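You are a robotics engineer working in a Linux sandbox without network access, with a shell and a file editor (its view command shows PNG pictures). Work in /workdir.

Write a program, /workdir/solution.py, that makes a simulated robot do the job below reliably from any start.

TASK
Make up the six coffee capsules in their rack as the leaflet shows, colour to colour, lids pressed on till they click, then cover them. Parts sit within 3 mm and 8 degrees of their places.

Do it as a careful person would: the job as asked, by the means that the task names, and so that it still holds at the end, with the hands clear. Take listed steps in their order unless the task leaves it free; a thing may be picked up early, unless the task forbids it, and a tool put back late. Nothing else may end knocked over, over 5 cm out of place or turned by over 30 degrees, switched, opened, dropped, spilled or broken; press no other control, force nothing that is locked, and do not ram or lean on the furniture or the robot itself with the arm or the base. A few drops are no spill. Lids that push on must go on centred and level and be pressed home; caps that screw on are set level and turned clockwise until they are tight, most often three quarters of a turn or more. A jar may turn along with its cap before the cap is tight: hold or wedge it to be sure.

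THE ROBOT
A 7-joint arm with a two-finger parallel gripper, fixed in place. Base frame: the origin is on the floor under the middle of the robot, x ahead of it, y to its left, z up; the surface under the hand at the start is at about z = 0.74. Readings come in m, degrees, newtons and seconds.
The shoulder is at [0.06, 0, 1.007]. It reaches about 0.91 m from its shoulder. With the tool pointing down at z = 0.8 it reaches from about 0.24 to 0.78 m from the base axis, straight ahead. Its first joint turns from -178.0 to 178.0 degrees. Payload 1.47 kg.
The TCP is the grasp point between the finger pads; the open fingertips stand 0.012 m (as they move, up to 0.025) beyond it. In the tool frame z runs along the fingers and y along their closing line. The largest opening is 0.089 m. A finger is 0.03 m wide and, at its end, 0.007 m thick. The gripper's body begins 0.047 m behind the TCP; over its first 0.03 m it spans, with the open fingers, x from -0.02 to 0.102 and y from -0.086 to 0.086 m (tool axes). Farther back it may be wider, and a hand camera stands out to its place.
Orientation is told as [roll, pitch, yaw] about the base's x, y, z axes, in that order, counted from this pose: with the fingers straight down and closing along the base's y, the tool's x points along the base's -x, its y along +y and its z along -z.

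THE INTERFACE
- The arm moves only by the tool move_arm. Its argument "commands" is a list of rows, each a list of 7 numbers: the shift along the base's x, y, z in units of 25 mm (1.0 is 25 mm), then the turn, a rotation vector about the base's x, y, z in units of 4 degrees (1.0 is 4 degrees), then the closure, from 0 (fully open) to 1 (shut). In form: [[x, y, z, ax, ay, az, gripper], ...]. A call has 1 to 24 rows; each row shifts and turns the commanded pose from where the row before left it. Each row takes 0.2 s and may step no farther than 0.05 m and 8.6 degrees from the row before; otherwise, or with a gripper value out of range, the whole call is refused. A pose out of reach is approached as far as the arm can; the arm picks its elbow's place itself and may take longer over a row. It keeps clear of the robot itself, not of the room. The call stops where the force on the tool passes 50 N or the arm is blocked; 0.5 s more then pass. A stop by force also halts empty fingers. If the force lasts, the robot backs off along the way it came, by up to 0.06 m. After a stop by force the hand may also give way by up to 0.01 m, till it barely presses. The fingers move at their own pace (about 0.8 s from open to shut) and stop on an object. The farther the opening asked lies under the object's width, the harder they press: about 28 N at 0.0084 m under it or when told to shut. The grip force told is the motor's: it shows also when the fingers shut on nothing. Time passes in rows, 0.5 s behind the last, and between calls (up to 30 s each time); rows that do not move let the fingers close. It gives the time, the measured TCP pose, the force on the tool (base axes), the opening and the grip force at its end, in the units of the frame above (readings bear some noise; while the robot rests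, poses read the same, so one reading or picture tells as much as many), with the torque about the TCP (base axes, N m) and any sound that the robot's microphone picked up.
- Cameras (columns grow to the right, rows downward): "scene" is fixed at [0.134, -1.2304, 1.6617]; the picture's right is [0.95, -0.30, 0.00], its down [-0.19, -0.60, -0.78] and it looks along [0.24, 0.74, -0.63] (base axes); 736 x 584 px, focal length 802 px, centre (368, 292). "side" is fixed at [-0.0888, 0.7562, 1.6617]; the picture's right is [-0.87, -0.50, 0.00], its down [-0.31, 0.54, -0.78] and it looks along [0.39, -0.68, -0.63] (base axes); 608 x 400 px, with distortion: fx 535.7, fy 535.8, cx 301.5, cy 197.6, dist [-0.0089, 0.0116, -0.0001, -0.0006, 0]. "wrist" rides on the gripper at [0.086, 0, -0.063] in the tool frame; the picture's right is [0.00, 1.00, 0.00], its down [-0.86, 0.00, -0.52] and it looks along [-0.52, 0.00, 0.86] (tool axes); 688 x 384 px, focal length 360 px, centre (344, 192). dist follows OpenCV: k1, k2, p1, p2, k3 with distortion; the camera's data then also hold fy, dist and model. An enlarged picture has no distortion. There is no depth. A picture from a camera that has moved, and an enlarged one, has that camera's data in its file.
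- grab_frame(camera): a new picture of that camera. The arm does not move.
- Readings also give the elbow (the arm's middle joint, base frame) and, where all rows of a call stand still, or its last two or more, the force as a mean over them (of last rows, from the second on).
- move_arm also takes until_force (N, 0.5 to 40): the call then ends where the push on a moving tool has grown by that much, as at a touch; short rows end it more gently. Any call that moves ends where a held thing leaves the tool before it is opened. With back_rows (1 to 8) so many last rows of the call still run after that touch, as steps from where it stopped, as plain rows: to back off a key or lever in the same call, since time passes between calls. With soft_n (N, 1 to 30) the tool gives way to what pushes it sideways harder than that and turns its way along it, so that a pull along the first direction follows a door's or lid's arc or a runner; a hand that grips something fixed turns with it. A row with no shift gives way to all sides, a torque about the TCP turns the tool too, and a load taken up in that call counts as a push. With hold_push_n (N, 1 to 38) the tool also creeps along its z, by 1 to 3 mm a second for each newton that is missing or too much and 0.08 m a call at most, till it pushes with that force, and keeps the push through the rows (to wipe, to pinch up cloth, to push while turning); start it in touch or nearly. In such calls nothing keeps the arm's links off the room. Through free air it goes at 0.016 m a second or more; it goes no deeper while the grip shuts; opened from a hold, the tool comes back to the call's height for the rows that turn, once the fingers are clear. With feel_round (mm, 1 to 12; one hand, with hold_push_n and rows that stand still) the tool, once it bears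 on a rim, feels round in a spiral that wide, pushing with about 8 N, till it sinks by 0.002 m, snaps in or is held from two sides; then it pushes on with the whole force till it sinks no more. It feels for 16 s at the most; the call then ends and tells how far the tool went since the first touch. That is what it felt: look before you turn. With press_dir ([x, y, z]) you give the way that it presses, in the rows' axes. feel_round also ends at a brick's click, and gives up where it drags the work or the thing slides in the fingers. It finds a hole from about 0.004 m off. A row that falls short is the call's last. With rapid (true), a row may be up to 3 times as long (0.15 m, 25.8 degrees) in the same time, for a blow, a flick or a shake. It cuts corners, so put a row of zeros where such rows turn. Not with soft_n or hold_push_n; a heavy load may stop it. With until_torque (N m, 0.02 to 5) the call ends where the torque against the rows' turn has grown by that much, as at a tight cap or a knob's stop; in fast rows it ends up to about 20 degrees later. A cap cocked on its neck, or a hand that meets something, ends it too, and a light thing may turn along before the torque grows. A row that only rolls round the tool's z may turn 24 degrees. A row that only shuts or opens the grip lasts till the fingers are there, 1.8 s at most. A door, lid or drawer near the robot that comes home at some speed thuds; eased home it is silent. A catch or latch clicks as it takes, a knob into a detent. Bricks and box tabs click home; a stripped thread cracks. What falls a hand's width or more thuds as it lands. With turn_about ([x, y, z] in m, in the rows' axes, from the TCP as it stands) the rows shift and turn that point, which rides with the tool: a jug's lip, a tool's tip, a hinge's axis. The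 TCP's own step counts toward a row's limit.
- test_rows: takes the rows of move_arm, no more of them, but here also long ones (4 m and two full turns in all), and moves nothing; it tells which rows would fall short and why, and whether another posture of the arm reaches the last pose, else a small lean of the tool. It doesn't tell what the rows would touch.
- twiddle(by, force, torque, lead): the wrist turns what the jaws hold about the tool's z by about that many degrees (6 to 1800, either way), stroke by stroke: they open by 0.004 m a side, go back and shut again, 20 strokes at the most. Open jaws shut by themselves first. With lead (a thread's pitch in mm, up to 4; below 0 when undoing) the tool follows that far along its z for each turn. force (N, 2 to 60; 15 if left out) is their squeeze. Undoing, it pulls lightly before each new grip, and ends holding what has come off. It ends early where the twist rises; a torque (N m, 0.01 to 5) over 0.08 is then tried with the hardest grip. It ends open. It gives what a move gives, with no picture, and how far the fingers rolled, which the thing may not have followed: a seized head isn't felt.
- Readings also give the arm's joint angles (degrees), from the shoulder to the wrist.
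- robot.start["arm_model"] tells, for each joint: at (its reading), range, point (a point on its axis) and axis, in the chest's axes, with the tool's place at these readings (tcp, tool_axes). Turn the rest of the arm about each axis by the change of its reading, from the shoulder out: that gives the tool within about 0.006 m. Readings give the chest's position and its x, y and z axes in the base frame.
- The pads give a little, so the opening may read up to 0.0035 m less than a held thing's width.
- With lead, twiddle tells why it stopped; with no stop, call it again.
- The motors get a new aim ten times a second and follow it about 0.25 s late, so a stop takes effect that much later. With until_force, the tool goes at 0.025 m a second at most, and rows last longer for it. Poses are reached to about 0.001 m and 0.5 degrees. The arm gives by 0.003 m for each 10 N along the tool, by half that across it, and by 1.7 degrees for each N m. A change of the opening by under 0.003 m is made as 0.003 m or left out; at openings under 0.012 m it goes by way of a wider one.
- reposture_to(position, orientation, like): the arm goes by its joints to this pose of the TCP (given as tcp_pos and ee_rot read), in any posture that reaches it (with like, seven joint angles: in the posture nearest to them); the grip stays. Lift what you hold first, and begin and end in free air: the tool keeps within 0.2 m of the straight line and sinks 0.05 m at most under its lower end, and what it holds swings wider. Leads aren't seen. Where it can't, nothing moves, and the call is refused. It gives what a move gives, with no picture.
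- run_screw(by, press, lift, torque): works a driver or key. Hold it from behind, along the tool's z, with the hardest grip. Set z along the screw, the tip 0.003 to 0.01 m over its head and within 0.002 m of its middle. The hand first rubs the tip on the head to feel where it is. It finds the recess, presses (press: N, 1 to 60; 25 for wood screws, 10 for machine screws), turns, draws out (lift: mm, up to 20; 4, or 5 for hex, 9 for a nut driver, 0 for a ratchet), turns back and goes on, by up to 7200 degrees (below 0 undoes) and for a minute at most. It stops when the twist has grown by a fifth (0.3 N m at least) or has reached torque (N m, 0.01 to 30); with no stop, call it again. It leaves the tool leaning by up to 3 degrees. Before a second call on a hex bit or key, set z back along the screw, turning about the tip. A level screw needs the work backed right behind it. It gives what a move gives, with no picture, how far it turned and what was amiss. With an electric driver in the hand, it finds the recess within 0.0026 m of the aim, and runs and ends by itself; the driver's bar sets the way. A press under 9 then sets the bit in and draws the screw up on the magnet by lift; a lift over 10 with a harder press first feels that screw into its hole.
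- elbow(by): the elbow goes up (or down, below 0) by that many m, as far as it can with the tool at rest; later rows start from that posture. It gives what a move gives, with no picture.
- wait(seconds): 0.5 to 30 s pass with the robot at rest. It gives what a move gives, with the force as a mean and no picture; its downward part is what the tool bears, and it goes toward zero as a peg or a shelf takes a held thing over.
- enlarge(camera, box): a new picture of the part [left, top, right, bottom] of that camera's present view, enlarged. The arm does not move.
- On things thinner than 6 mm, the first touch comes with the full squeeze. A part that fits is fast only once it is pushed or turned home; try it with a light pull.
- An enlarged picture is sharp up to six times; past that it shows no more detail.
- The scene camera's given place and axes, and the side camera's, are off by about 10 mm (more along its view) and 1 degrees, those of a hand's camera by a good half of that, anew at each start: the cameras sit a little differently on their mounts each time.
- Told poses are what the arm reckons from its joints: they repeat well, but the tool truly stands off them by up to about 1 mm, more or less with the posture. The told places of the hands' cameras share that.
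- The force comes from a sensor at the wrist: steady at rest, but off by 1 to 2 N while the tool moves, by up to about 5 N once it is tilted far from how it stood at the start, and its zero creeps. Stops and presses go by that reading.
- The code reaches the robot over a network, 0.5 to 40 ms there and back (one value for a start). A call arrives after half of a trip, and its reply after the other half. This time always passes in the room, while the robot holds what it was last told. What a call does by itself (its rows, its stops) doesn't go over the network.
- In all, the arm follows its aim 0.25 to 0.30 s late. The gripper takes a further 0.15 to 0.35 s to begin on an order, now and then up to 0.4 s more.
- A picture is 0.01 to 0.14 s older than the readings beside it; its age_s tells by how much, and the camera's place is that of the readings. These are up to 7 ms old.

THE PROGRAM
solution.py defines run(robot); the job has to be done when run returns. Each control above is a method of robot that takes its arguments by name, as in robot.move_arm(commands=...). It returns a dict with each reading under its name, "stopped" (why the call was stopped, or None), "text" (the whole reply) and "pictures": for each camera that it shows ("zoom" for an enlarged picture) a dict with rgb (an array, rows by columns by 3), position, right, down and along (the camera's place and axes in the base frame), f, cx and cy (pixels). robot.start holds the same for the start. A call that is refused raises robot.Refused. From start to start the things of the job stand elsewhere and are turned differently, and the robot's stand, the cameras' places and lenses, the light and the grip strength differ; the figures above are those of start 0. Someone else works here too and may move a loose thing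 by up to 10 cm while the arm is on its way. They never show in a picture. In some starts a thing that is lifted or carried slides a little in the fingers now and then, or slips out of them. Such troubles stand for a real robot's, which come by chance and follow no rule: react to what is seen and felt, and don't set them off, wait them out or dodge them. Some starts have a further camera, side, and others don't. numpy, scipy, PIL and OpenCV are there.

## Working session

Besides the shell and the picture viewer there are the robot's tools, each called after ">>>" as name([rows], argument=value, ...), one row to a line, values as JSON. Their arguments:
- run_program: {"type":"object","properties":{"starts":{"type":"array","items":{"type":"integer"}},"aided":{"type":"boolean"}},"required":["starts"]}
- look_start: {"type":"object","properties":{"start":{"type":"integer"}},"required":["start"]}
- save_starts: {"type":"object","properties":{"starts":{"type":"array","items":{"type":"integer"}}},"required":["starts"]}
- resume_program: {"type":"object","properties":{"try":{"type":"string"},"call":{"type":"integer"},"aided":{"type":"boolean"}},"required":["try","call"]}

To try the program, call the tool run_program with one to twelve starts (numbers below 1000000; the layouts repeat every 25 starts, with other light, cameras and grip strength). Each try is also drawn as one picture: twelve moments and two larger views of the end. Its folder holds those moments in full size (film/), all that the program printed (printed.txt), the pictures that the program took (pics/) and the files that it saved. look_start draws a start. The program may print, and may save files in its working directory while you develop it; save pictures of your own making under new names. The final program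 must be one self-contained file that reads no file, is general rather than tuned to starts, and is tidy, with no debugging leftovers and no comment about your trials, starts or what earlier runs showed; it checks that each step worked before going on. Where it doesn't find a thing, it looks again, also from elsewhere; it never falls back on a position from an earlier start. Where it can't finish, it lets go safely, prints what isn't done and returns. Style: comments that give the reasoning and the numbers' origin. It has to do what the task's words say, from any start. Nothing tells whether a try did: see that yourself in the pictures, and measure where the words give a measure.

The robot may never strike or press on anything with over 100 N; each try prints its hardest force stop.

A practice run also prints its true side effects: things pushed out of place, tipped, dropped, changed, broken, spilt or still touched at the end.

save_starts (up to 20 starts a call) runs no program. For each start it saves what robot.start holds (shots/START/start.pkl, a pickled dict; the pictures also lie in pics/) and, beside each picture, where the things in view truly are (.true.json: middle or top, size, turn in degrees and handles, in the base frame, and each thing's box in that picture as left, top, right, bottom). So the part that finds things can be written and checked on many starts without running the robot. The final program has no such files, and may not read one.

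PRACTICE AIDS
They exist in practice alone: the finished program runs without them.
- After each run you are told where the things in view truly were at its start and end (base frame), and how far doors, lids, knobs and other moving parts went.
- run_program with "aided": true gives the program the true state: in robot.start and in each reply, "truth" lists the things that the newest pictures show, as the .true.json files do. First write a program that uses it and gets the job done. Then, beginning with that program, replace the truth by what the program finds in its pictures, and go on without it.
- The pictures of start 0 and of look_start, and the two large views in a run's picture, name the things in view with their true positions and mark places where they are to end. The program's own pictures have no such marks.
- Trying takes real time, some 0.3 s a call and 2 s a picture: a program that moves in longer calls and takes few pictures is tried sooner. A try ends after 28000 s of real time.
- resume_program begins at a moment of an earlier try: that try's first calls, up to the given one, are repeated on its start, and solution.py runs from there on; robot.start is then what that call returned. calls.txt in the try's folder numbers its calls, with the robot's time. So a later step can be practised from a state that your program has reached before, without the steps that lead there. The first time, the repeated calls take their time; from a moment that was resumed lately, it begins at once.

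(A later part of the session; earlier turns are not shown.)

```bash
cd /workdir/dev; cat p2_vision.py
```

```text
# ---------------------------------------------------------------------------
# Pictures
# ---------------------------------------------------------------------------

BEIGE = np.array([172.0, 157.0, 124.0])     # the table top, until its tint is measured


class View:
    """A wrist picture with the camera's corrected pose and its colour maps.

    Colours are judged as log ratios against the table top, which takes out the
    exposure and the colour cast. In (warm, yellow) the paints lie at about red
    (0.85, -0.1), gold (0.2, 0.6), teal (-0.7, -0.25); the knob at (0.16, 0.2);
    paper, metal and the clear cover between (-0.03, -0.05) and (-0.06, -0.15).
    """

    def __init__(self, picture, mount=np.zeros(6), tint=BEIGE):
        self.picture = picture
        told = np.column_stack([picture["right"], picture["down"], picture["along"]])
        self.told = Pose(np.array(picture["position"], float), Rotation.from_matrix(told).as_matrix())
        self.camera = self.told.nudged(mount)
        self.rgb = np.asarray(picture["rgb"], np.float32)
        self.tint = np.asarray(tint, np.float32)
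        self.focal = picture["f"]
        self.centre = np.array([picture["cx"], picture["cy"]])
        self.size = np.array(self.rgb.shape[1::-1])

    def project(self, points, camera=None):
        local = (camera or self.camera).into(points)
        return local[..., :2] / np.maximum(local[..., 2:], 1e-3) * self.focal + self.centre

    def on_plane(self, pixel, z):
        """Where a pixel's ray meets the level plane at z; None if it never does."""
        ray = self.camera.axes @ np.append((pixel - self.centre) / self.focal, 1.0)
        return self.camera.origin + ray * (z - self.camera.origin[2]) / ray[2] if ray[2] < -0.1 else None

    def contains(self, pixels, margin=1.0):
        return ((pixels > margin) & (pixels < self.size - margin)).all(-1)

    def pixels_per_metre(self, point):
        return self.focal / max(self.camera.into(point)[2], 0.02)

    @staticmethod
    def sample(image, pixels):
        if image.ndim == 3:
            return np.stack([View.sample(image[..., k], pixels) for k in range(3)], -1)
        return map_coordinates(image, [pixels[..., 1] - 0.5, pixels[..., 0] - 0.5], order=1, mode="nearest")

    def read(self, image, points):
        """A map's values at those of the points that are in the picture."""
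        pixels = self.project(points)
        return self.sample(image, pixels[self.contains(pixels)])

    def tones(self, blur):
        """Warmth, yellowness and lightness, all zero on the bare table."""
        # The offset of 5 % keeps the grain of dark pixels from looking coloured.
        logs = np.log(cv2.GaussianBlur(self.rgb, (0, 0), blur) / self.tint + 0.05)
        warm, yellow, light = logs[..., 0] - logs[..., 1], logs[..., 1] - logs[..., 2], logs[..., 1]
        table = (np.hypot(warm, yellow) < 0.04) & (light > -0.5)
        return warm, yellow, light - (np.median(light[table]) if table.mean() > 0.02 else 0.0)

    @cached_property
    def paint(self):
        """For each colour, from 0 to 1, how surely a pixel shows it."""
        warm, yellow, _ = self.tones(0.5)
        return {"red": ramp(warm - np.maximum(yellow, 0), 0.22, 0.42),
                "gold": ramp(yellow - 0.4 * np.abs(warm), 0.19, 0.35),
                "teal": ramp(-warm - 0.3 * np.abs(yellow), 0.12, 0.28)}

    @cached_property
    def stuff(self):
        """The same for the pale materials, whose tints need more smoothing."""
        warm, yellow, light = self.tones(1.2)
        grey = ramp(-(warm + yellow), 0.03, 0.08) * ramp(warm, -0.25, -0.15)
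        return {"table": ramp(np.hypot(warm, yellow), 0.06, 0.03) * ramp(light, -0.5, -0.3),
                "wood": ramp(np.hypot(warm - 0.18, yellow - 0.22), 0.16, 0.08) * ramp(light, -0.8, -0.6),
                "clear": grey * ramp(light, -0.9, -0.7),
                "paper": grey * ramp(light, -0.25, -0.05)}


# ---------------------------------------------------------------------------
# Fitting outlines to edges
# ---------------------------------------------------------------------------

@dataclass
class Outline:
    """Points of a thing's frame at which a map should fall from 1 to 0."""
    points: np.ndarray
    tangents: np.ndarray
    inner: np.ndarray           # for each point, one on the side where the map is 1

    @staticmethod
    def join(pieces):
        return Outline(*(np.vstack([np.broadcast_to(piece[k], piece[0].shape) for piece in pieces])
                         for k in range(3)))

    def only(self, keep):
        return Outline(self.points[keep], self.tangents[keep], self.inner[keep])

    def in_picture(self, view, pose):
        """Its pixels, and the unit normals there that point away from the inner side."""
        pixels = view.project(pose.out(self.points))
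        along = view.project(pose.out(self.points + 1e-4 * self.tangents)) - pixels
        normals = along[:, ::-1] * [1, -1] / np.linalg.norm(along, axis=1, keepdims=True).clip(1e-9)
        side = ((pixels - view.project(pose.out(self.inner))) * normals).sum(1)
        return pixels, normals * np.where(side < 0, -1.0, 1.0)[:, None]


def find_edges(view, image, pose, outline, reach):
    """Search across an outline for its edges: (points, edge pixels, normals).

    The map picks the right edge; the plain colour step beside it gives its place
    to a fraction of a pixel, free of the map's thresholds.
    """
    pixels, normals = outline.in_picture(view, pose)
    span = max(reach * view.pixels_per_metre(pose.origin), 2.0) + 2.0
    steps = np.arange(-span, span + 0.01, 0.5)
    lines = pixels[:, None] + normals[:, None] * steps[:, None]
    fall = -gaussian_filter1d(view.sample(image, lines), 2.0, axis=1, order=1, mode="nearest")
    best = (fall * (1 - 0.5 * (steps / span) ** 2))[:, 4:-4].argmax(1) + 4
    rows = np.arange(len(best))
    found = (fall[rows, best] > 0.06) & view.contains(lines[rows, best], 2.5)

    colours = view.sample(view.rgb, lines)
    step = colours[rows, best - 4] - colours[rows, best + 4]
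    slope = -gaussian_filter1d((colours * step[:, None]).sum(-1), 1.4, axis=1, order=1, mode="nearest")
    peak = np.where(np.abs(np.arange(len(steps)) - best[:, None]) <= 3, slope, -np.inf).argmax(1)
    left, middle, right = (slope[rows, peak + k] for k in (-1, 0, 1))
    shift = np.clip(0.5 * (left - right) / np.minimum(left - 2 * middle + right, -1e-6), -1, 1)
    edges = pixels + normals * (steps[peak] + 0.5 * shift)[:, None]
    return outline.points[found], edges[found], normals[found]


def fit_pose(view, pose, outlines, slack, reaches, pivot=None):
    """Move a pose until its outlines lie on the picture's edges.

    outlines(view, pose) lists (map, Outline) pairs. slack tells how far the pose
    may be off along and about (radians) the pivot's axes, or else its own; zero
    holds that freedom. reaches are the search widths, coarse to fine. Gives the pose and the share
    of the outline that ended within a pixel of an edge.
    """
    slack = np.asarray(slack, float)
    basis = np.diag(slack)[slack > 0]
    pivot = pivot or pose
    carried, state, share = pivot.inverse() @ pose, np.zeros(len(basis)), 0.0
    for reach in reaches:
        pairs = outlines(view, pose)
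        found = [find_edges(view, image, pose, outline, reach) for image, outline in pairs]
        points, edges, normals = (np.vstack(column) for column in zip(*found))
        if len(points) < 8:
            return pose, 0.0

        def misses(trial):
            return ((view.project((pivot.nudged(trial @ basis) @ carried).out(points)) - edges) * normals).sum(1)

        # Gauss-Newton; an edge counts for less the farther off it is.
        tolerated = max(0.25 * reach * view.pixels_per_metre(pose.origin), 0.6)
        for _ in range(4):
            miss = misses(state)
            slopes = np.column_stack([(misses(state + 0.01 * unit) - miss) / 0.01 for unit in np.eye(len(state))])
            weighted = slopes.T / (1 + (miss / tolerated) ** 2)
            state = state - np.linalg.solve(weighted @ slopes + np.eye(len(state)), weighted @ miss + state)
        pose = pivot.nudged(state @ basis) @ carried
        visible = sum(view.contains(view.project(pose.out(outline.points))).sum() for _, outline in pairs)
        share = (np.abs(misses(state)) < 1.0).sum() / max(visible, 1)
    return pose, share


def contrast(view, pose, pairs, offset=0.0015):
    """How fully the maps are 1 just inside the outlines and 0 just outside: 1 at best."""
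    steps = []
    for image, outline in pairs:
        pixels, normals = outline.in_picture(view, pose)
        across = normals * max(offset * view.pixels_per_metre(pose.origin), 1.5)
        step = view.sample(image, pixels - across) - view.sample(image, pixels + across)
        steps.append(step * view.contains(pixels))
    return float(np.concatenate(steps).mean())


def round_outline(kind, eye):
    """The edges of a part's paint, as seen from the point eye of its frame."""
    out = circle(40)
    round_about = np.cross(UP, out)
    wall_seen = out @ eye > kind.radius
    (_, low), (_, high) = kind.painted
    pieces = []
    for (radius, z), end_seen in zip(kind.painted, (eye[2] < 0, eye[2] > kind.height)):
        rim = out * radius + UP * z
        if kind is PAD:         # a band between plain ends
            keep = out @ eye > kind.radius + 0.25 * np.hypot(*eye[:2])
            pieces.append((rim[keep], round_about[keep], out[keep] * kind.radius + UP * (low + high) / 2))
        else:                   # painted all over, so only the silhouette shows
            keep = wall_seen != end_seen
            pieces.append((rim[keep], round_about[keep], UP * kind.height / 2))
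    away = np.hypot(*eye[:2])
    if away > 0.4 * abs(eye[2]):
        grazing = np.degrees(np.arccos(min(kind.radius / away, 1.0)))
        heights = np.arange(low + 0.002, high - 0.001, 0.004)[:, None]
        for side in (-1, 1):
            flank = turn("z", heading(eye) + side * grazing)[:, 0] * kind.painted[1][0]
            pieces.append((flank + UP * heights, UP, UP * heights))
    if kind.disc and eye[2] > kind.height + 0.25 * away:
        top = UP * kind.height
        pieces.append((out * kind.disc + top, round_about, out * kind.disc * (0.5 if kind is PAD else 1.5) + top))
    return Outline.join(pieces)


def part_outlines(kind, colour):
    return lambda view, pose: [(view.paint[colour], round_outline(kind, pose.into(view.camera.origin)))]


@dataclass(eq=False)
class Part:
    kind: Kind
    colour: str
    pose: Pose
    score: float = 1.0

    @property
    def middle(self):
        return self.pose.out(UP * self.kind.height / 2)

    def __str__(self):
        return f"{self.colour} {self.kind.name}"


def patches(view, image, z, least, most):
    """The centre pixels of a map's patches whose area on the plane z is within limits (m^2)."""
    _, _, stats, centres = cv2.connectedComponentsWithStats((image > 0.5).astype(np.uint8))
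    for area, centre in zip(stats[1:, cv2.CC_STAT_AREA], centres[1:] + 0.5):
        point = view.on_plane(centre, z)
        if point is not None and area >= 12 and least < area / view.pixels_per_metre(point) ** 2 < most:
            yield centre


def find_parts(view, table, wanted):
    """The parts that stand upright on the table, at the points that wanted() allows."""
    guesses = []
    for colour in COLOURS:
        # From half a pad's disc up to two lids.
        for centre in patches(view, view.paint[colour], table + 0.012, 6e-5, 3e-3):
            if not wanted(view.on_plane(centre, table + 0.012)):
                continue
            # A pad's patch is either its disc or its band.
            for kind, z in ((CUP, 0.014), (LID, 0.006), (PAD, PAD.height), (PAD, 0.0)):
                outlines = part_outlines(kind, colour)
                pose = Pose.level(*view.on_plane(centre, table + z)[:2], table)
                pose, _ = fit_pose(view, pose, outlines, (0.01, 0.01, 0, 0, 0, 0), (0.007, 0.003, 0.0015))
                guesses.append(Part(kind, colour, pose, contrast(view, pose, outlines(view, pose))))
    return strongest([part for part in guesses if part.score > 0.55])


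def strongest(parts):
    """Of parts that claim the same spot, only the best fitting one."""
    kept = []
    for part in sorted(parts, key=lambda part: -part.score):
        if all(distance(part.middle, other.middle) > 0.022 for other in kept):
            kept.append(part)
    return kept


# ---------------------------------------------------------------------------
# The rack, the cover and the leaflet
# ---------------------------------------------------------------------------

def ring_outlines(rows, filled):
    """The outer edges of the six rings; if filled, less what capsules would hide."""
    def outlines(view, pose):
        eye, out, pairs = pose.into(view.camera.origin), circle(36), []
        for index, hole in enumerate(HOLES):
            ring = Outline.join([(hole + out * RING_RADIUS, np.cross(UP, out), hole)])
            if filled:
                sight = ring.points + (eye - ring.points) * np.array([0.006, 0.012, 0.018])[:, None, None] / eye[2]
                gaps = np.linalg.norm((sight[:, :, None] - HOLES)[..., :2], axis=-1)
                ring = ring.only(gaps.min((0, 2)) > LID.radius + 0.003)
            pairs.append((view.paint[rows[index // 2]], ring))
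        return pairs
    return outlines


def find_rack(view, top, orders, filled=False):
    """The best rack in a picture: (score, pose, colours of the rows).

    Any two patches of one colour that lie a hole's pitch apart may be a row.
    """
    best = (0.0, None, None)
    for colour in COLOURS:
        spots = [view.on_plane(centre, top) for centre in patches(view, view.paint[colour], top, 4e-4, 3e-3)]
        for one, other in combinations(spots, 2):
            middle, across = (one + other) / 2, other - one
            if abs(np.linalg.norm(across) - 2 * HOLES[1, 0]) > 0.009:
                continue
            row = Pose.level(*middle, heading(across * np.sign(across @ (middle - SHOULDER))))
            for rows in orders:
                outlines = ring_outlines(rows, filled)
                pose = row @ Pose.level(0, -HOLES[2 * rows.index(colour), 1], 0)
                pose, _ = fit_pose(view, pose, outlines, (0.01, 0.01, 0.01, 0, 0, 0.1), (0.008, 0.004, 0.002))
                best = max(best, (contrast(view, pose, outlines(view, pose)), pose, rows), key=lambda found: found[0])
    return best


def calibrate(pictures, tint, top, rows):
    """The camera's mount error and the rack's pose, from pictures all round it.

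    The rack stands still while the hand turns, so one correction of the mount
    has to bring the rings of all pictures to the same place. The block's top,
    known from a touch, fixes the camera's place along the tool.
    """
    sightings = []
    for picture in pictures:
        view = View(picture, tint=tint)
        score, pose, _ = find_rack(view, top, [rows])
        if score > 0.35:
            outlines = ring_outlines(rows, False)
            pose, _ = fit_pose(view, pose, outlines, (0.01, 0.01, 0.01, 0.03, 0.03, 0.03), (0.003, 0.0015))
            found = [find_edges(view, image, pose, ring, 0.001) for image, ring in outlines(view, pose)]
            sightings.append((view, pose, *(np.vstack(column) for column in zip(*found))))
    if len(sightings) < 4:
        return None

    def misses(state):
        rack, mount = Pose.level(state[0], state[1], top, state[2]), state[3:]
        pixels = [((view.project(rack.out(points), view.told.nudged(mount)) - edges) * normals).sum(1)
                  for view, _, points, edges, normals in sightings]
        # The mount is told to be off by some 6 mm and 0.6 degrees.
        return np.concatenate([*pixels, mount[:3] / 0.006, mount[3:] / 0.01])

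    first = sightings[0][1]
    fit = least_squares(misses, [*first.origin[:2], first.yaw, *np.zeros(6)], loss="soft_l1", f_scale=0.5,
                        x_scale=[1e-3, 1e-3, 0.3, 1e-3, 1e-3, 1e-3, 3e-3, 3e-3, 3e-3])
    CAL.append((len(sightings), np.median(np.abs(fit.fun))))  #DBG
    if np.median(np.abs(fit.fun)) > 1.5:
        return None
    return fit.x[3:], Pose.level(fit.x[0], fit.x[1], top, fit.x[2])


def table_tint(picture):
    """The commonest of a picture's beige colours."""
    rgb = cv2.blur(np.asarray(picture["rgb"], np.float32), (5, 5))[::4, ::4].reshape(-1, 3) + 1.0
    ratios = -np.diff(np.log(rgb / BEIGE))
    beige = (np.abs(ratios) < 0.15).all(1) & (rgb[:, 1] > 0.6 * BEIGE[1])
    if beige.mean() < 0.05:
        return BEIGE
    counts, *bounds = np.histogram2d(*ratios[beige].T, bins=15, range=[(-0.15, 0.15)] * 2)
    peak = np.unravel_index(cv2.blur(counts, (2, 2)).argmax(), counts.shape)
    near = np.linalg.norm(ratios - [bounds[k][peak[k]] for k in (0, 1)], axis=1) < 0.04
    return np.median(rgb[beige & near], axis=0)


def cover_outlines(view, pose):
    """The cover's silhouette: a wall's upper edge, or its lower one where its outside shows."""
    eye, pieces = pose.into(view.camera.origin), []
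    for axis in (0, 1):
        across, along = np.eye(3)[axis], np.eye(3)[1 - axis]
        length = COVER_HALF[1 - axis] - 0.006
        for side in (-1, 1):
            level = UP * (0.0 if side * eye[axis] > COVER_HALF[axis] else COVER_HEIGHT)
            edge = side * COVER_HALF[axis] * across + np.arange(-length, length, 0.005)[:, None] * along
            pieces.append((edge + level, along, level))
    return [(view.stuff["clear"], Outline.join(pieces))]


def find_cover(view, floor):
    """The cover that rests at the height floor, by its wooden knob and its outline: (score, pose)."""
    best = (0.0, None)
    for centre in patches(view, view.stuff["wood"], floor + KNOB_TOP, 2e-4, 9e-4):
        knob = view.on_plane(centre, floor + KNOB_TOP - 0.006)
        guesses = [Pose.level(*knob[:2], floor, yaw) for yaw in range(0, 180, 5)]
        pose = max(guesses, key=lambda pose: contrast(view, pose, cover_outlines(view, pose), 0.012))
        pose, _ = fit_pose(view, pose, cover_outlines, (0.005, 0.005, 0, 0, 0, 0.1), (0.01, 0.005, 0.002))
        best = max(best, (contrast(view, pose, cover_outlines(view, pose), 0.003), pose), key=lambda found: found[0])
    return best


def find_leaflet(views, table, around):
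    """The leaflet's pose, or None. Its foot is the one long line with table before and paper behind."""
    cell = 0.005
    steps = np.arange(-150, 151) * cell
    ground = lattice(around[0] + steps, around[1] + steps, [table])
    votes, seen = np.zeros(len(ground)), np.zeros(len(ground))
    for view in views:
        pixels = view.project(ground)
        paper, bare = (view.sample(view.stuff[name], pixels) * view.contains(pixels) for name in ("paper", "table"))
        votes += paper - bare
        seen += paper + bare
    plan = (votes / (seen + 0.5)).reshape(len(steps), -1).astype(np.float32)
    patch = lattice(steps[95:-95], steps[95:-95], [0.0])
    best = (0.0, None)
    for yaw in azimuth(around) + np.arange(-90, 91, 2):
        behind, aside, _ = Pose.level(0, 0, 0, yaw).into(patch).T
        inside = (behind > 0) & (behind < 0.04) & (np.abs(aside) < LEAFLET_HALF)
        border = (np.abs(behind - 0.005) < 0.035) & (np.abs(aside) < LEAFLET_HALF + 0.04) & ~inside
        kernel = (inside / inside.sum() - border / border.sum()).reshape(len(steps) - 190, -1) / 2
        match = cv2.filter2D(plan, -1, kernel, borderType=cv2.BORDER_CONSTANT)
        best = max(best, (match.max(), Pose.level(*ground[match.argmax()], yaw)), key=lambda found: found[0])
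    CAL.append(best[0])  #DBG
    return best[1] if best[0] > 0.4 else None


CAL = []  #DBG
```

```bash
cd /workdir/dev; cat p3_arm.py
```

```text
# ---------------------------------------------------------------------------
# The hand, and what it has to keep clear of
# ---------------------------------------------------------------------------

WIDEST = 0.0889
FINGERS_DOWN = np.diag([-1.0, 1.0, -1.0])
TRAVEL_HEIGHT = 0.068           # the lowest point on a journey clears the knob, the tallest loose thing


class Trouble(Exception):
    """A step did not work out; the message says what was seen or felt."""


def finger_reach(gap):
    """How far the fingertips stand beyond the TCP, from touches at these openings."""
    return float(np.interp(gap, [0.0, 0.025, 0.033, 0.040, 0.049, 0.058, 0.071, 0.089],
                           [0.025, 0.0255, 0.0253, 0.0244, 0.0232, 0.022, 0.019, 0.013]))


def hand_points(gap):
    """Points on the hand's outside, in the tool frame."""
    tip, half, width = finger_reach(gap), gap / 2, np.linspace(-0.015, 0.015, 5)
    sides = np.array([-1.0, 1.0])
    return np.vstack([
        lattice(width, np.outer(sides, [half, half + 0.007]).ravel(), [tip + 0.001, tip - 0.008]),
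        lattice(width, sides * (half + 0.016), [tip - 0.015, tip - 0.028]),
        lattice(width[::2], sides * (half + 0.030), [-0.012]),                  # the linkage
        lattice(width[::2], sides * (half + 0.045), [-0.025, -0.05]),
        lattice([-0.02, 0.02], np.linspace(-0.07, 0.07, 5), [-0.05, -0.08]),    # the body
        lattice([0.05, 0.075, 0.105], sides * 0.018, [-0.047, -0.08]),          # the camera
        lattice([-0.055], sides * 0.04, [-0.09, -0.14]),                        # the box at its back
        *(circle(8) * 0.055 - UP * back for back in (0.12, 0.19, 0.26))])       # the wrist


@dataclass(frozen=True, eq=False)
class Stance:
    """A pose of the tool whose closing line is level.

    A lean above zero swings the fingers toward the camera's side.
    """
    point: np.ndarray
    yaw: float
    lean: float = 0.0

    @staticmethod
    def of(pose):
        yaw = heading(pose.axes[:, 1]) - 90
        along = turn("z", -yaw) @ pose.axes[:, 2]
        return Stance(pose.origin, yaw, float(np.degrees(np.arctan2(-along[0], -along[2]))))

    @staticmethod
    def from_polar(bearing, radius, z, swing, lean=0.0):
        return Stance(Pose.level(*SHOULDER[:2], z, bearing).out([radius, 0, 0]), bearing + swing, lean)

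    @property
    def polar(self):
        """The same round the shoulder. At a swing of 180 the camera is outermost and the last joint at 0."""
        bearing = azimuth(self.point)
        return np.array([bearing, distance(self.point, SHOULDER), self.point[2], (self.yaw - bearing) % 360, self.lean])

    @cached_property
    def pose(self):
        return Pose(self.point, turn("z", self.yaw) @ turn("y", self.lean) @ FINGERS_DOWN)

    @property
    def reachable(self):
        """By the arm model, the wrist bends 0.247 behind the TCP, 0.076 off its axis, within 0.645 of the shoulder."""
        x, y, z = self.pose.into(SHOULDER)
        _, radius, _, swing, _ = self.polar
        return np.hypot(np.hypot(x, y) - 0.076, z + 0.247) < 0.636 and radius > 0.185 and 30 <= swing <= 330

    def is_near(self, other):
        turned = np.hypot(wrap(self.yaw - other.yaw), self.lean - other.lean)
        return np.linalg.norm(self.point - other.point) < 0.002 and turned < 1.0

    def shifted(self, by):
        return replace(self, point=self.point + by)

    def backed(self, by):
        return self.shifted(-by * self.pose.axes[:, 2])

    def way_to(self, goal, stride):
        """Stances in even steps round the shoulder: clear of the robot and of the wrist's stop."""
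        change = goal.polar - self.polar
        arc = np.radians(change[0]) * max(self.polar[1], goal.polar[1])
        # A row may turn by 8.6 degrees.
        count = max(np.linalg.norm([arc, *change[1:3]]) / stride, np.hypot(change[0] + change[3], change[4]) / 8.0)
        return [Stance.from_polar(*(self.polar + change * share))
                for share in np.linspace(0, 1, int(count) + 2)[1:]]


def pinch(base, tips, width, yaw, lean):
    """The stance that holds an upright cylinder, the fingertips that far above its base.

    Leaning fingers dip with one corner, so they take it near that corner, 2 mm above the ground.
    """
    aside = -0.009 * np.clip(lean / 20, -1, 1)
    if lean:
        tips = 0.002 + (0.015 - abs(aside)) * np.sin(np.radians(abs(lean)))
    stance = Stance(base + UP * tips, yaw, lean)
    return stance.shifted(-stance.pose.axes @ [aside, 0, finger_reach(width)])


def upright(held, foot, yaw):
    """The stance in which a thing, held as it is, stands upright with its foot at that point."""
    axis = held.axes[:, 2]
    stance = Stance(foot, yaw, float(np.degrees(np.arctan2(axis[0], -axis[2]))))
    return stance.shifted(-stance.pose.axes @ held.origin)


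def outside(*excesses):
    """The distance from a solid, given how far points lie beyond each pair of its faces."""
    excess = np.stack(excesses, -1)
    return np.linalg.norm(excess.clip(0), axis=-1) + excess.max(-1).clip(max=0)


def from_box(points, low, high):
    return outside(*np.maximum(np.subtract(low, points), points - high).T)


def from_cylinder(points, radius, height):
    return outside(np.hypot(points[:, 0], points[:, 1]) - radius, np.abs(points[:, 2] - height / 2) - height / 2)


class Scene:
    """What is known of the table."""

    def __init__(self):
        self.table = NOMINAL_TABLE
        self.rack = self.rows = self.cover = self.leaflet = None
        self.loose = []                         # parts that wait on the table
        self.stacks = [[] for _ in HOLES]       # the kinds that each hole has got so far
        self.vacated = []                       # spots that a part has been taken from

    def colour(self, hole):
        return self.rows[hole // 2]

    def over_hole(self, hole, height):
        return self.rack.out(HOLES[hole] + UP * height)

    def is_open_table(self, point):
        """Whether a part could stand there: within reach, and not where the rack or the leaflet is."""
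        x, y, _ = self.rack.into(point)
        if distance(point, SHOULDER) > 0.92 or (BASE_X[0] < x < BASE_X[1] and abs(y) < BASE_HALF_Y):
            return False
        if self.leaflet is None:
            return True
        x, y, _ = self.leaflet.into(point)
        return x < 0 or abs(y) > LEAFLET_HALF

    def room(self, points, besides=None):
        """The least distance from these points to anything but the table top and the thing besides."""
        local = self.rack.into(points)
        # The robot's column is some 0.13 thick.
        gaps = [np.hypot(*(points - SHOULDER)[:, :2].T) - 0.09,
                from_box(local, (BASE_X[0], -BASE_HALF_Y, -1), (BASE_X[1], BASE_HALF_Y, -HOLE_DEPTH)),
                from_box(local, (-BLOCK_HALF[0], -BLOCK_HALF[1], -1), (*BLOCK_HALF, 0))]
        gaps += [from_cylinder(local - hole, stack[-1].radius if LID in stack else CUP.radius, LID.seat + LID.height)
                 for hole, stack in zip(HOLES, self.stacks) if stack]
        gaps += [from_cylinder(part.pose.into(points), part.kind.radius, part.kind.height)
                 for part in self.loose if part is not besides]
        if self.cover is not None and self.cover is not besides:
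            local = self.cover.into(points)
            gaps += [from_box(local, (-COVER_HALF[0], -COVER_HALF[1], 0), (*COVER_HALF, COVER_HEIGHT)),
                     from_cylinder(local, KNOB_RADIUS, KNOB_TOP)]
        if self.leaflet is not None:
            # Its ends are found less exactly than its foot.
            x, y, z = self.leaflet.into(points).T
            sine, cosine = np.sin(LEAFLET_SLOPE), np.cos(LEAFLET_SLOPE)
            gaps.append(outside(z * cosine - x * sine, np.abs(y) - LEAFLET_HALF - 0.012, z - LEAFLET_LENGTH * sine))
        return min(gap.min() for gap in gaps)

    def room_along(self, stances, shape, besides=None):
        """The same for a shape in the tool frame at each of these stances; below zero if one is out of reach."""
        if not all(stance.reachable for stance in stances):
            return -1.0
        return self.room(np.vstack([stance.pose.out(shape) for stance in stances]), besides)

    def route(self, start, goal, shape):
        """The corners of a clear way: up, across and down; if need be higher, or nearer the robot."""
        needed = min(self.room(start.pose.out(shape)), self.room(goal.pose.out(shape)), 0.02) - 0.002
        hang = max(end.point[2] - end.pose.out(shape)[:, 2].min() for end in (start, goal))
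        lowest = max(start.point[2], goal.point[2], self.table + TRAVEL_HEIGHT + hang)
        inner = min(start.polar[1], goal.polar[1])
        for rise in (0.0, 0.04, 0.1, 0.2):
            for widest in (np.inf, inner, max(inner - 0.1, 0.3)):
                corners = [Stance.from_polar(bearing, min(radius, widest), lowest + rise, swing, lean)
                           for bearing, radius, _, swing, lean in (start.polar, goal.polar)] + [goal]
                legs = [(here, there) for here, there in zip([start] + corners, corners) if not here.is_near(there)]
                way = [step for here, there in legs for step in here.way_to(there, 0.015)]
                if not way or self.room_along(way, shape) >= needed:
                    return [there for _, there in legs]
        raise Trouble("there is no clear way")


# ---------------------------------------------------------------------------
# The arm
# ---------------------------------------------------------------------------

class Arm:
    """Moves by stances, and keeps track of the pose last commanded."""

    def __init__(self, robot):
        self.robot = robot
        self.reading = robot.start
        self.aim = self.tool
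        self.opening = WIDEST
        self.sounds = []

    @property
    def tool(self):
        angles = Rotation.from_euler("xyz", self.reading["ee_rot"], degrees=True)
        return Pose(np.array(self.reading["tcp_pos"], float), angles.as_matrix() @ FINGERS_DOWN)

    @property
    def stance(self):
        return Stance.of(self.aim)

    @property
    def gap(self):
        return self.reading["finger_gap"]

    @property
    def force(self):
        return np.array(self.reading["wrist_force"], float)

    def picture(self):
        CALLS[0] += 1  #DBG
        reply = self.robot.grab_frame(camera="wrist")
        TRUTH[0] = reply.get("truth")  #DBG
        return reply["pictures"]["wrist"]

    def follow(self, stances, **options):
        """Run one row for each stance. Tells whether all of them ran."""
        closure = float(np.clip(1 - self.opening / WIDEST, 0, 1))
        for first in range(0, len(stances), 24):
            rows = []
            for stance in stances[first:first + 24]:
                twist = Rotation.from_matrix(stance.pose.axes @ self.aim.axes.T).as_rotvec(degrees=True)
                rows.append([*np.round([*(stance.point - self.aim.origin) / 0.025, *twist / 4], 5).tolist(), closure])
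                self.aim = stance.pose
            self.reading = self.robot.move_arm(commands=rows, **options)
            note_call(self.reading, len(rows), options, self.aim)  #DBG
            self.sounds += [line for line in self.reading["text"].splitlines() if line.startswith("heard")]
            if self.reading["stopped"]:
                self.aim = self.tool
                return False
        return True

    def go(self, goal, stride=0.04):
        """Through free air."""
        if not self.follow(self.stance.way_to(goal, stride)):
            raise Trouble(f"the arm stopped on its way ({self.reading['stopped']})")
        # Poses are reached to about 1 mm. More is what a push has left in the commanded pose.
        miss = self.tool.origin - self.aim.origin
        self.aim = replace(self.aim, origin=self.aim.origin + miss * (0.25 if np.linalg.norm(miss) < 0.0015 else 1.0))
        if np.linalg.norm(miss) > 0.008:
            self.aim = self.tool
            raise Trouble("the arm fell short")

    def feel(self, goal, force, stride):
        """Toward a stance until something pushes back that hard. Tells whether it did."""
        return not self.follow(self.stance.way_to(goal, stride), until_force=force)

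    def ease_down(self, force):
        """Bear down for 2.4 s while giving way sideways, so that a chamfer can guide the load."""
        self.follow([self.stance] * 12, hold_push_n=force, soft_n=1, press_dir=[0, 0, -1])
        self.aim = self.tool

    def grip(self, opening):
        self.opening = opening
        self.follow([self.stance])

    def unwind(self, stance):
        """Go there by the joints, ending with the elbow upright over the shoulder."""
        bearing, _, _, swing, _ = stance.polar
        angles = Rotation.from_matrix(stance.pose.axes @ FINGERS_DOWN).as_euler("xyz", degrees=True)
        try:
            self.reading = self.robot.reposture_to(position=stance.point.tolist(), orientation=angles.tolist(),
                                                   like=[bearing, -5, 0, 100, 0, 75, 180 - swing])
        except self.robot.Refused as refusal:
            raise Trouble(f"the arm cannot change its posture ({refusal})") from None
        note_call(self.reading, 0, {}, stance.pose)  #DBG
        self.aim = self.tool
```

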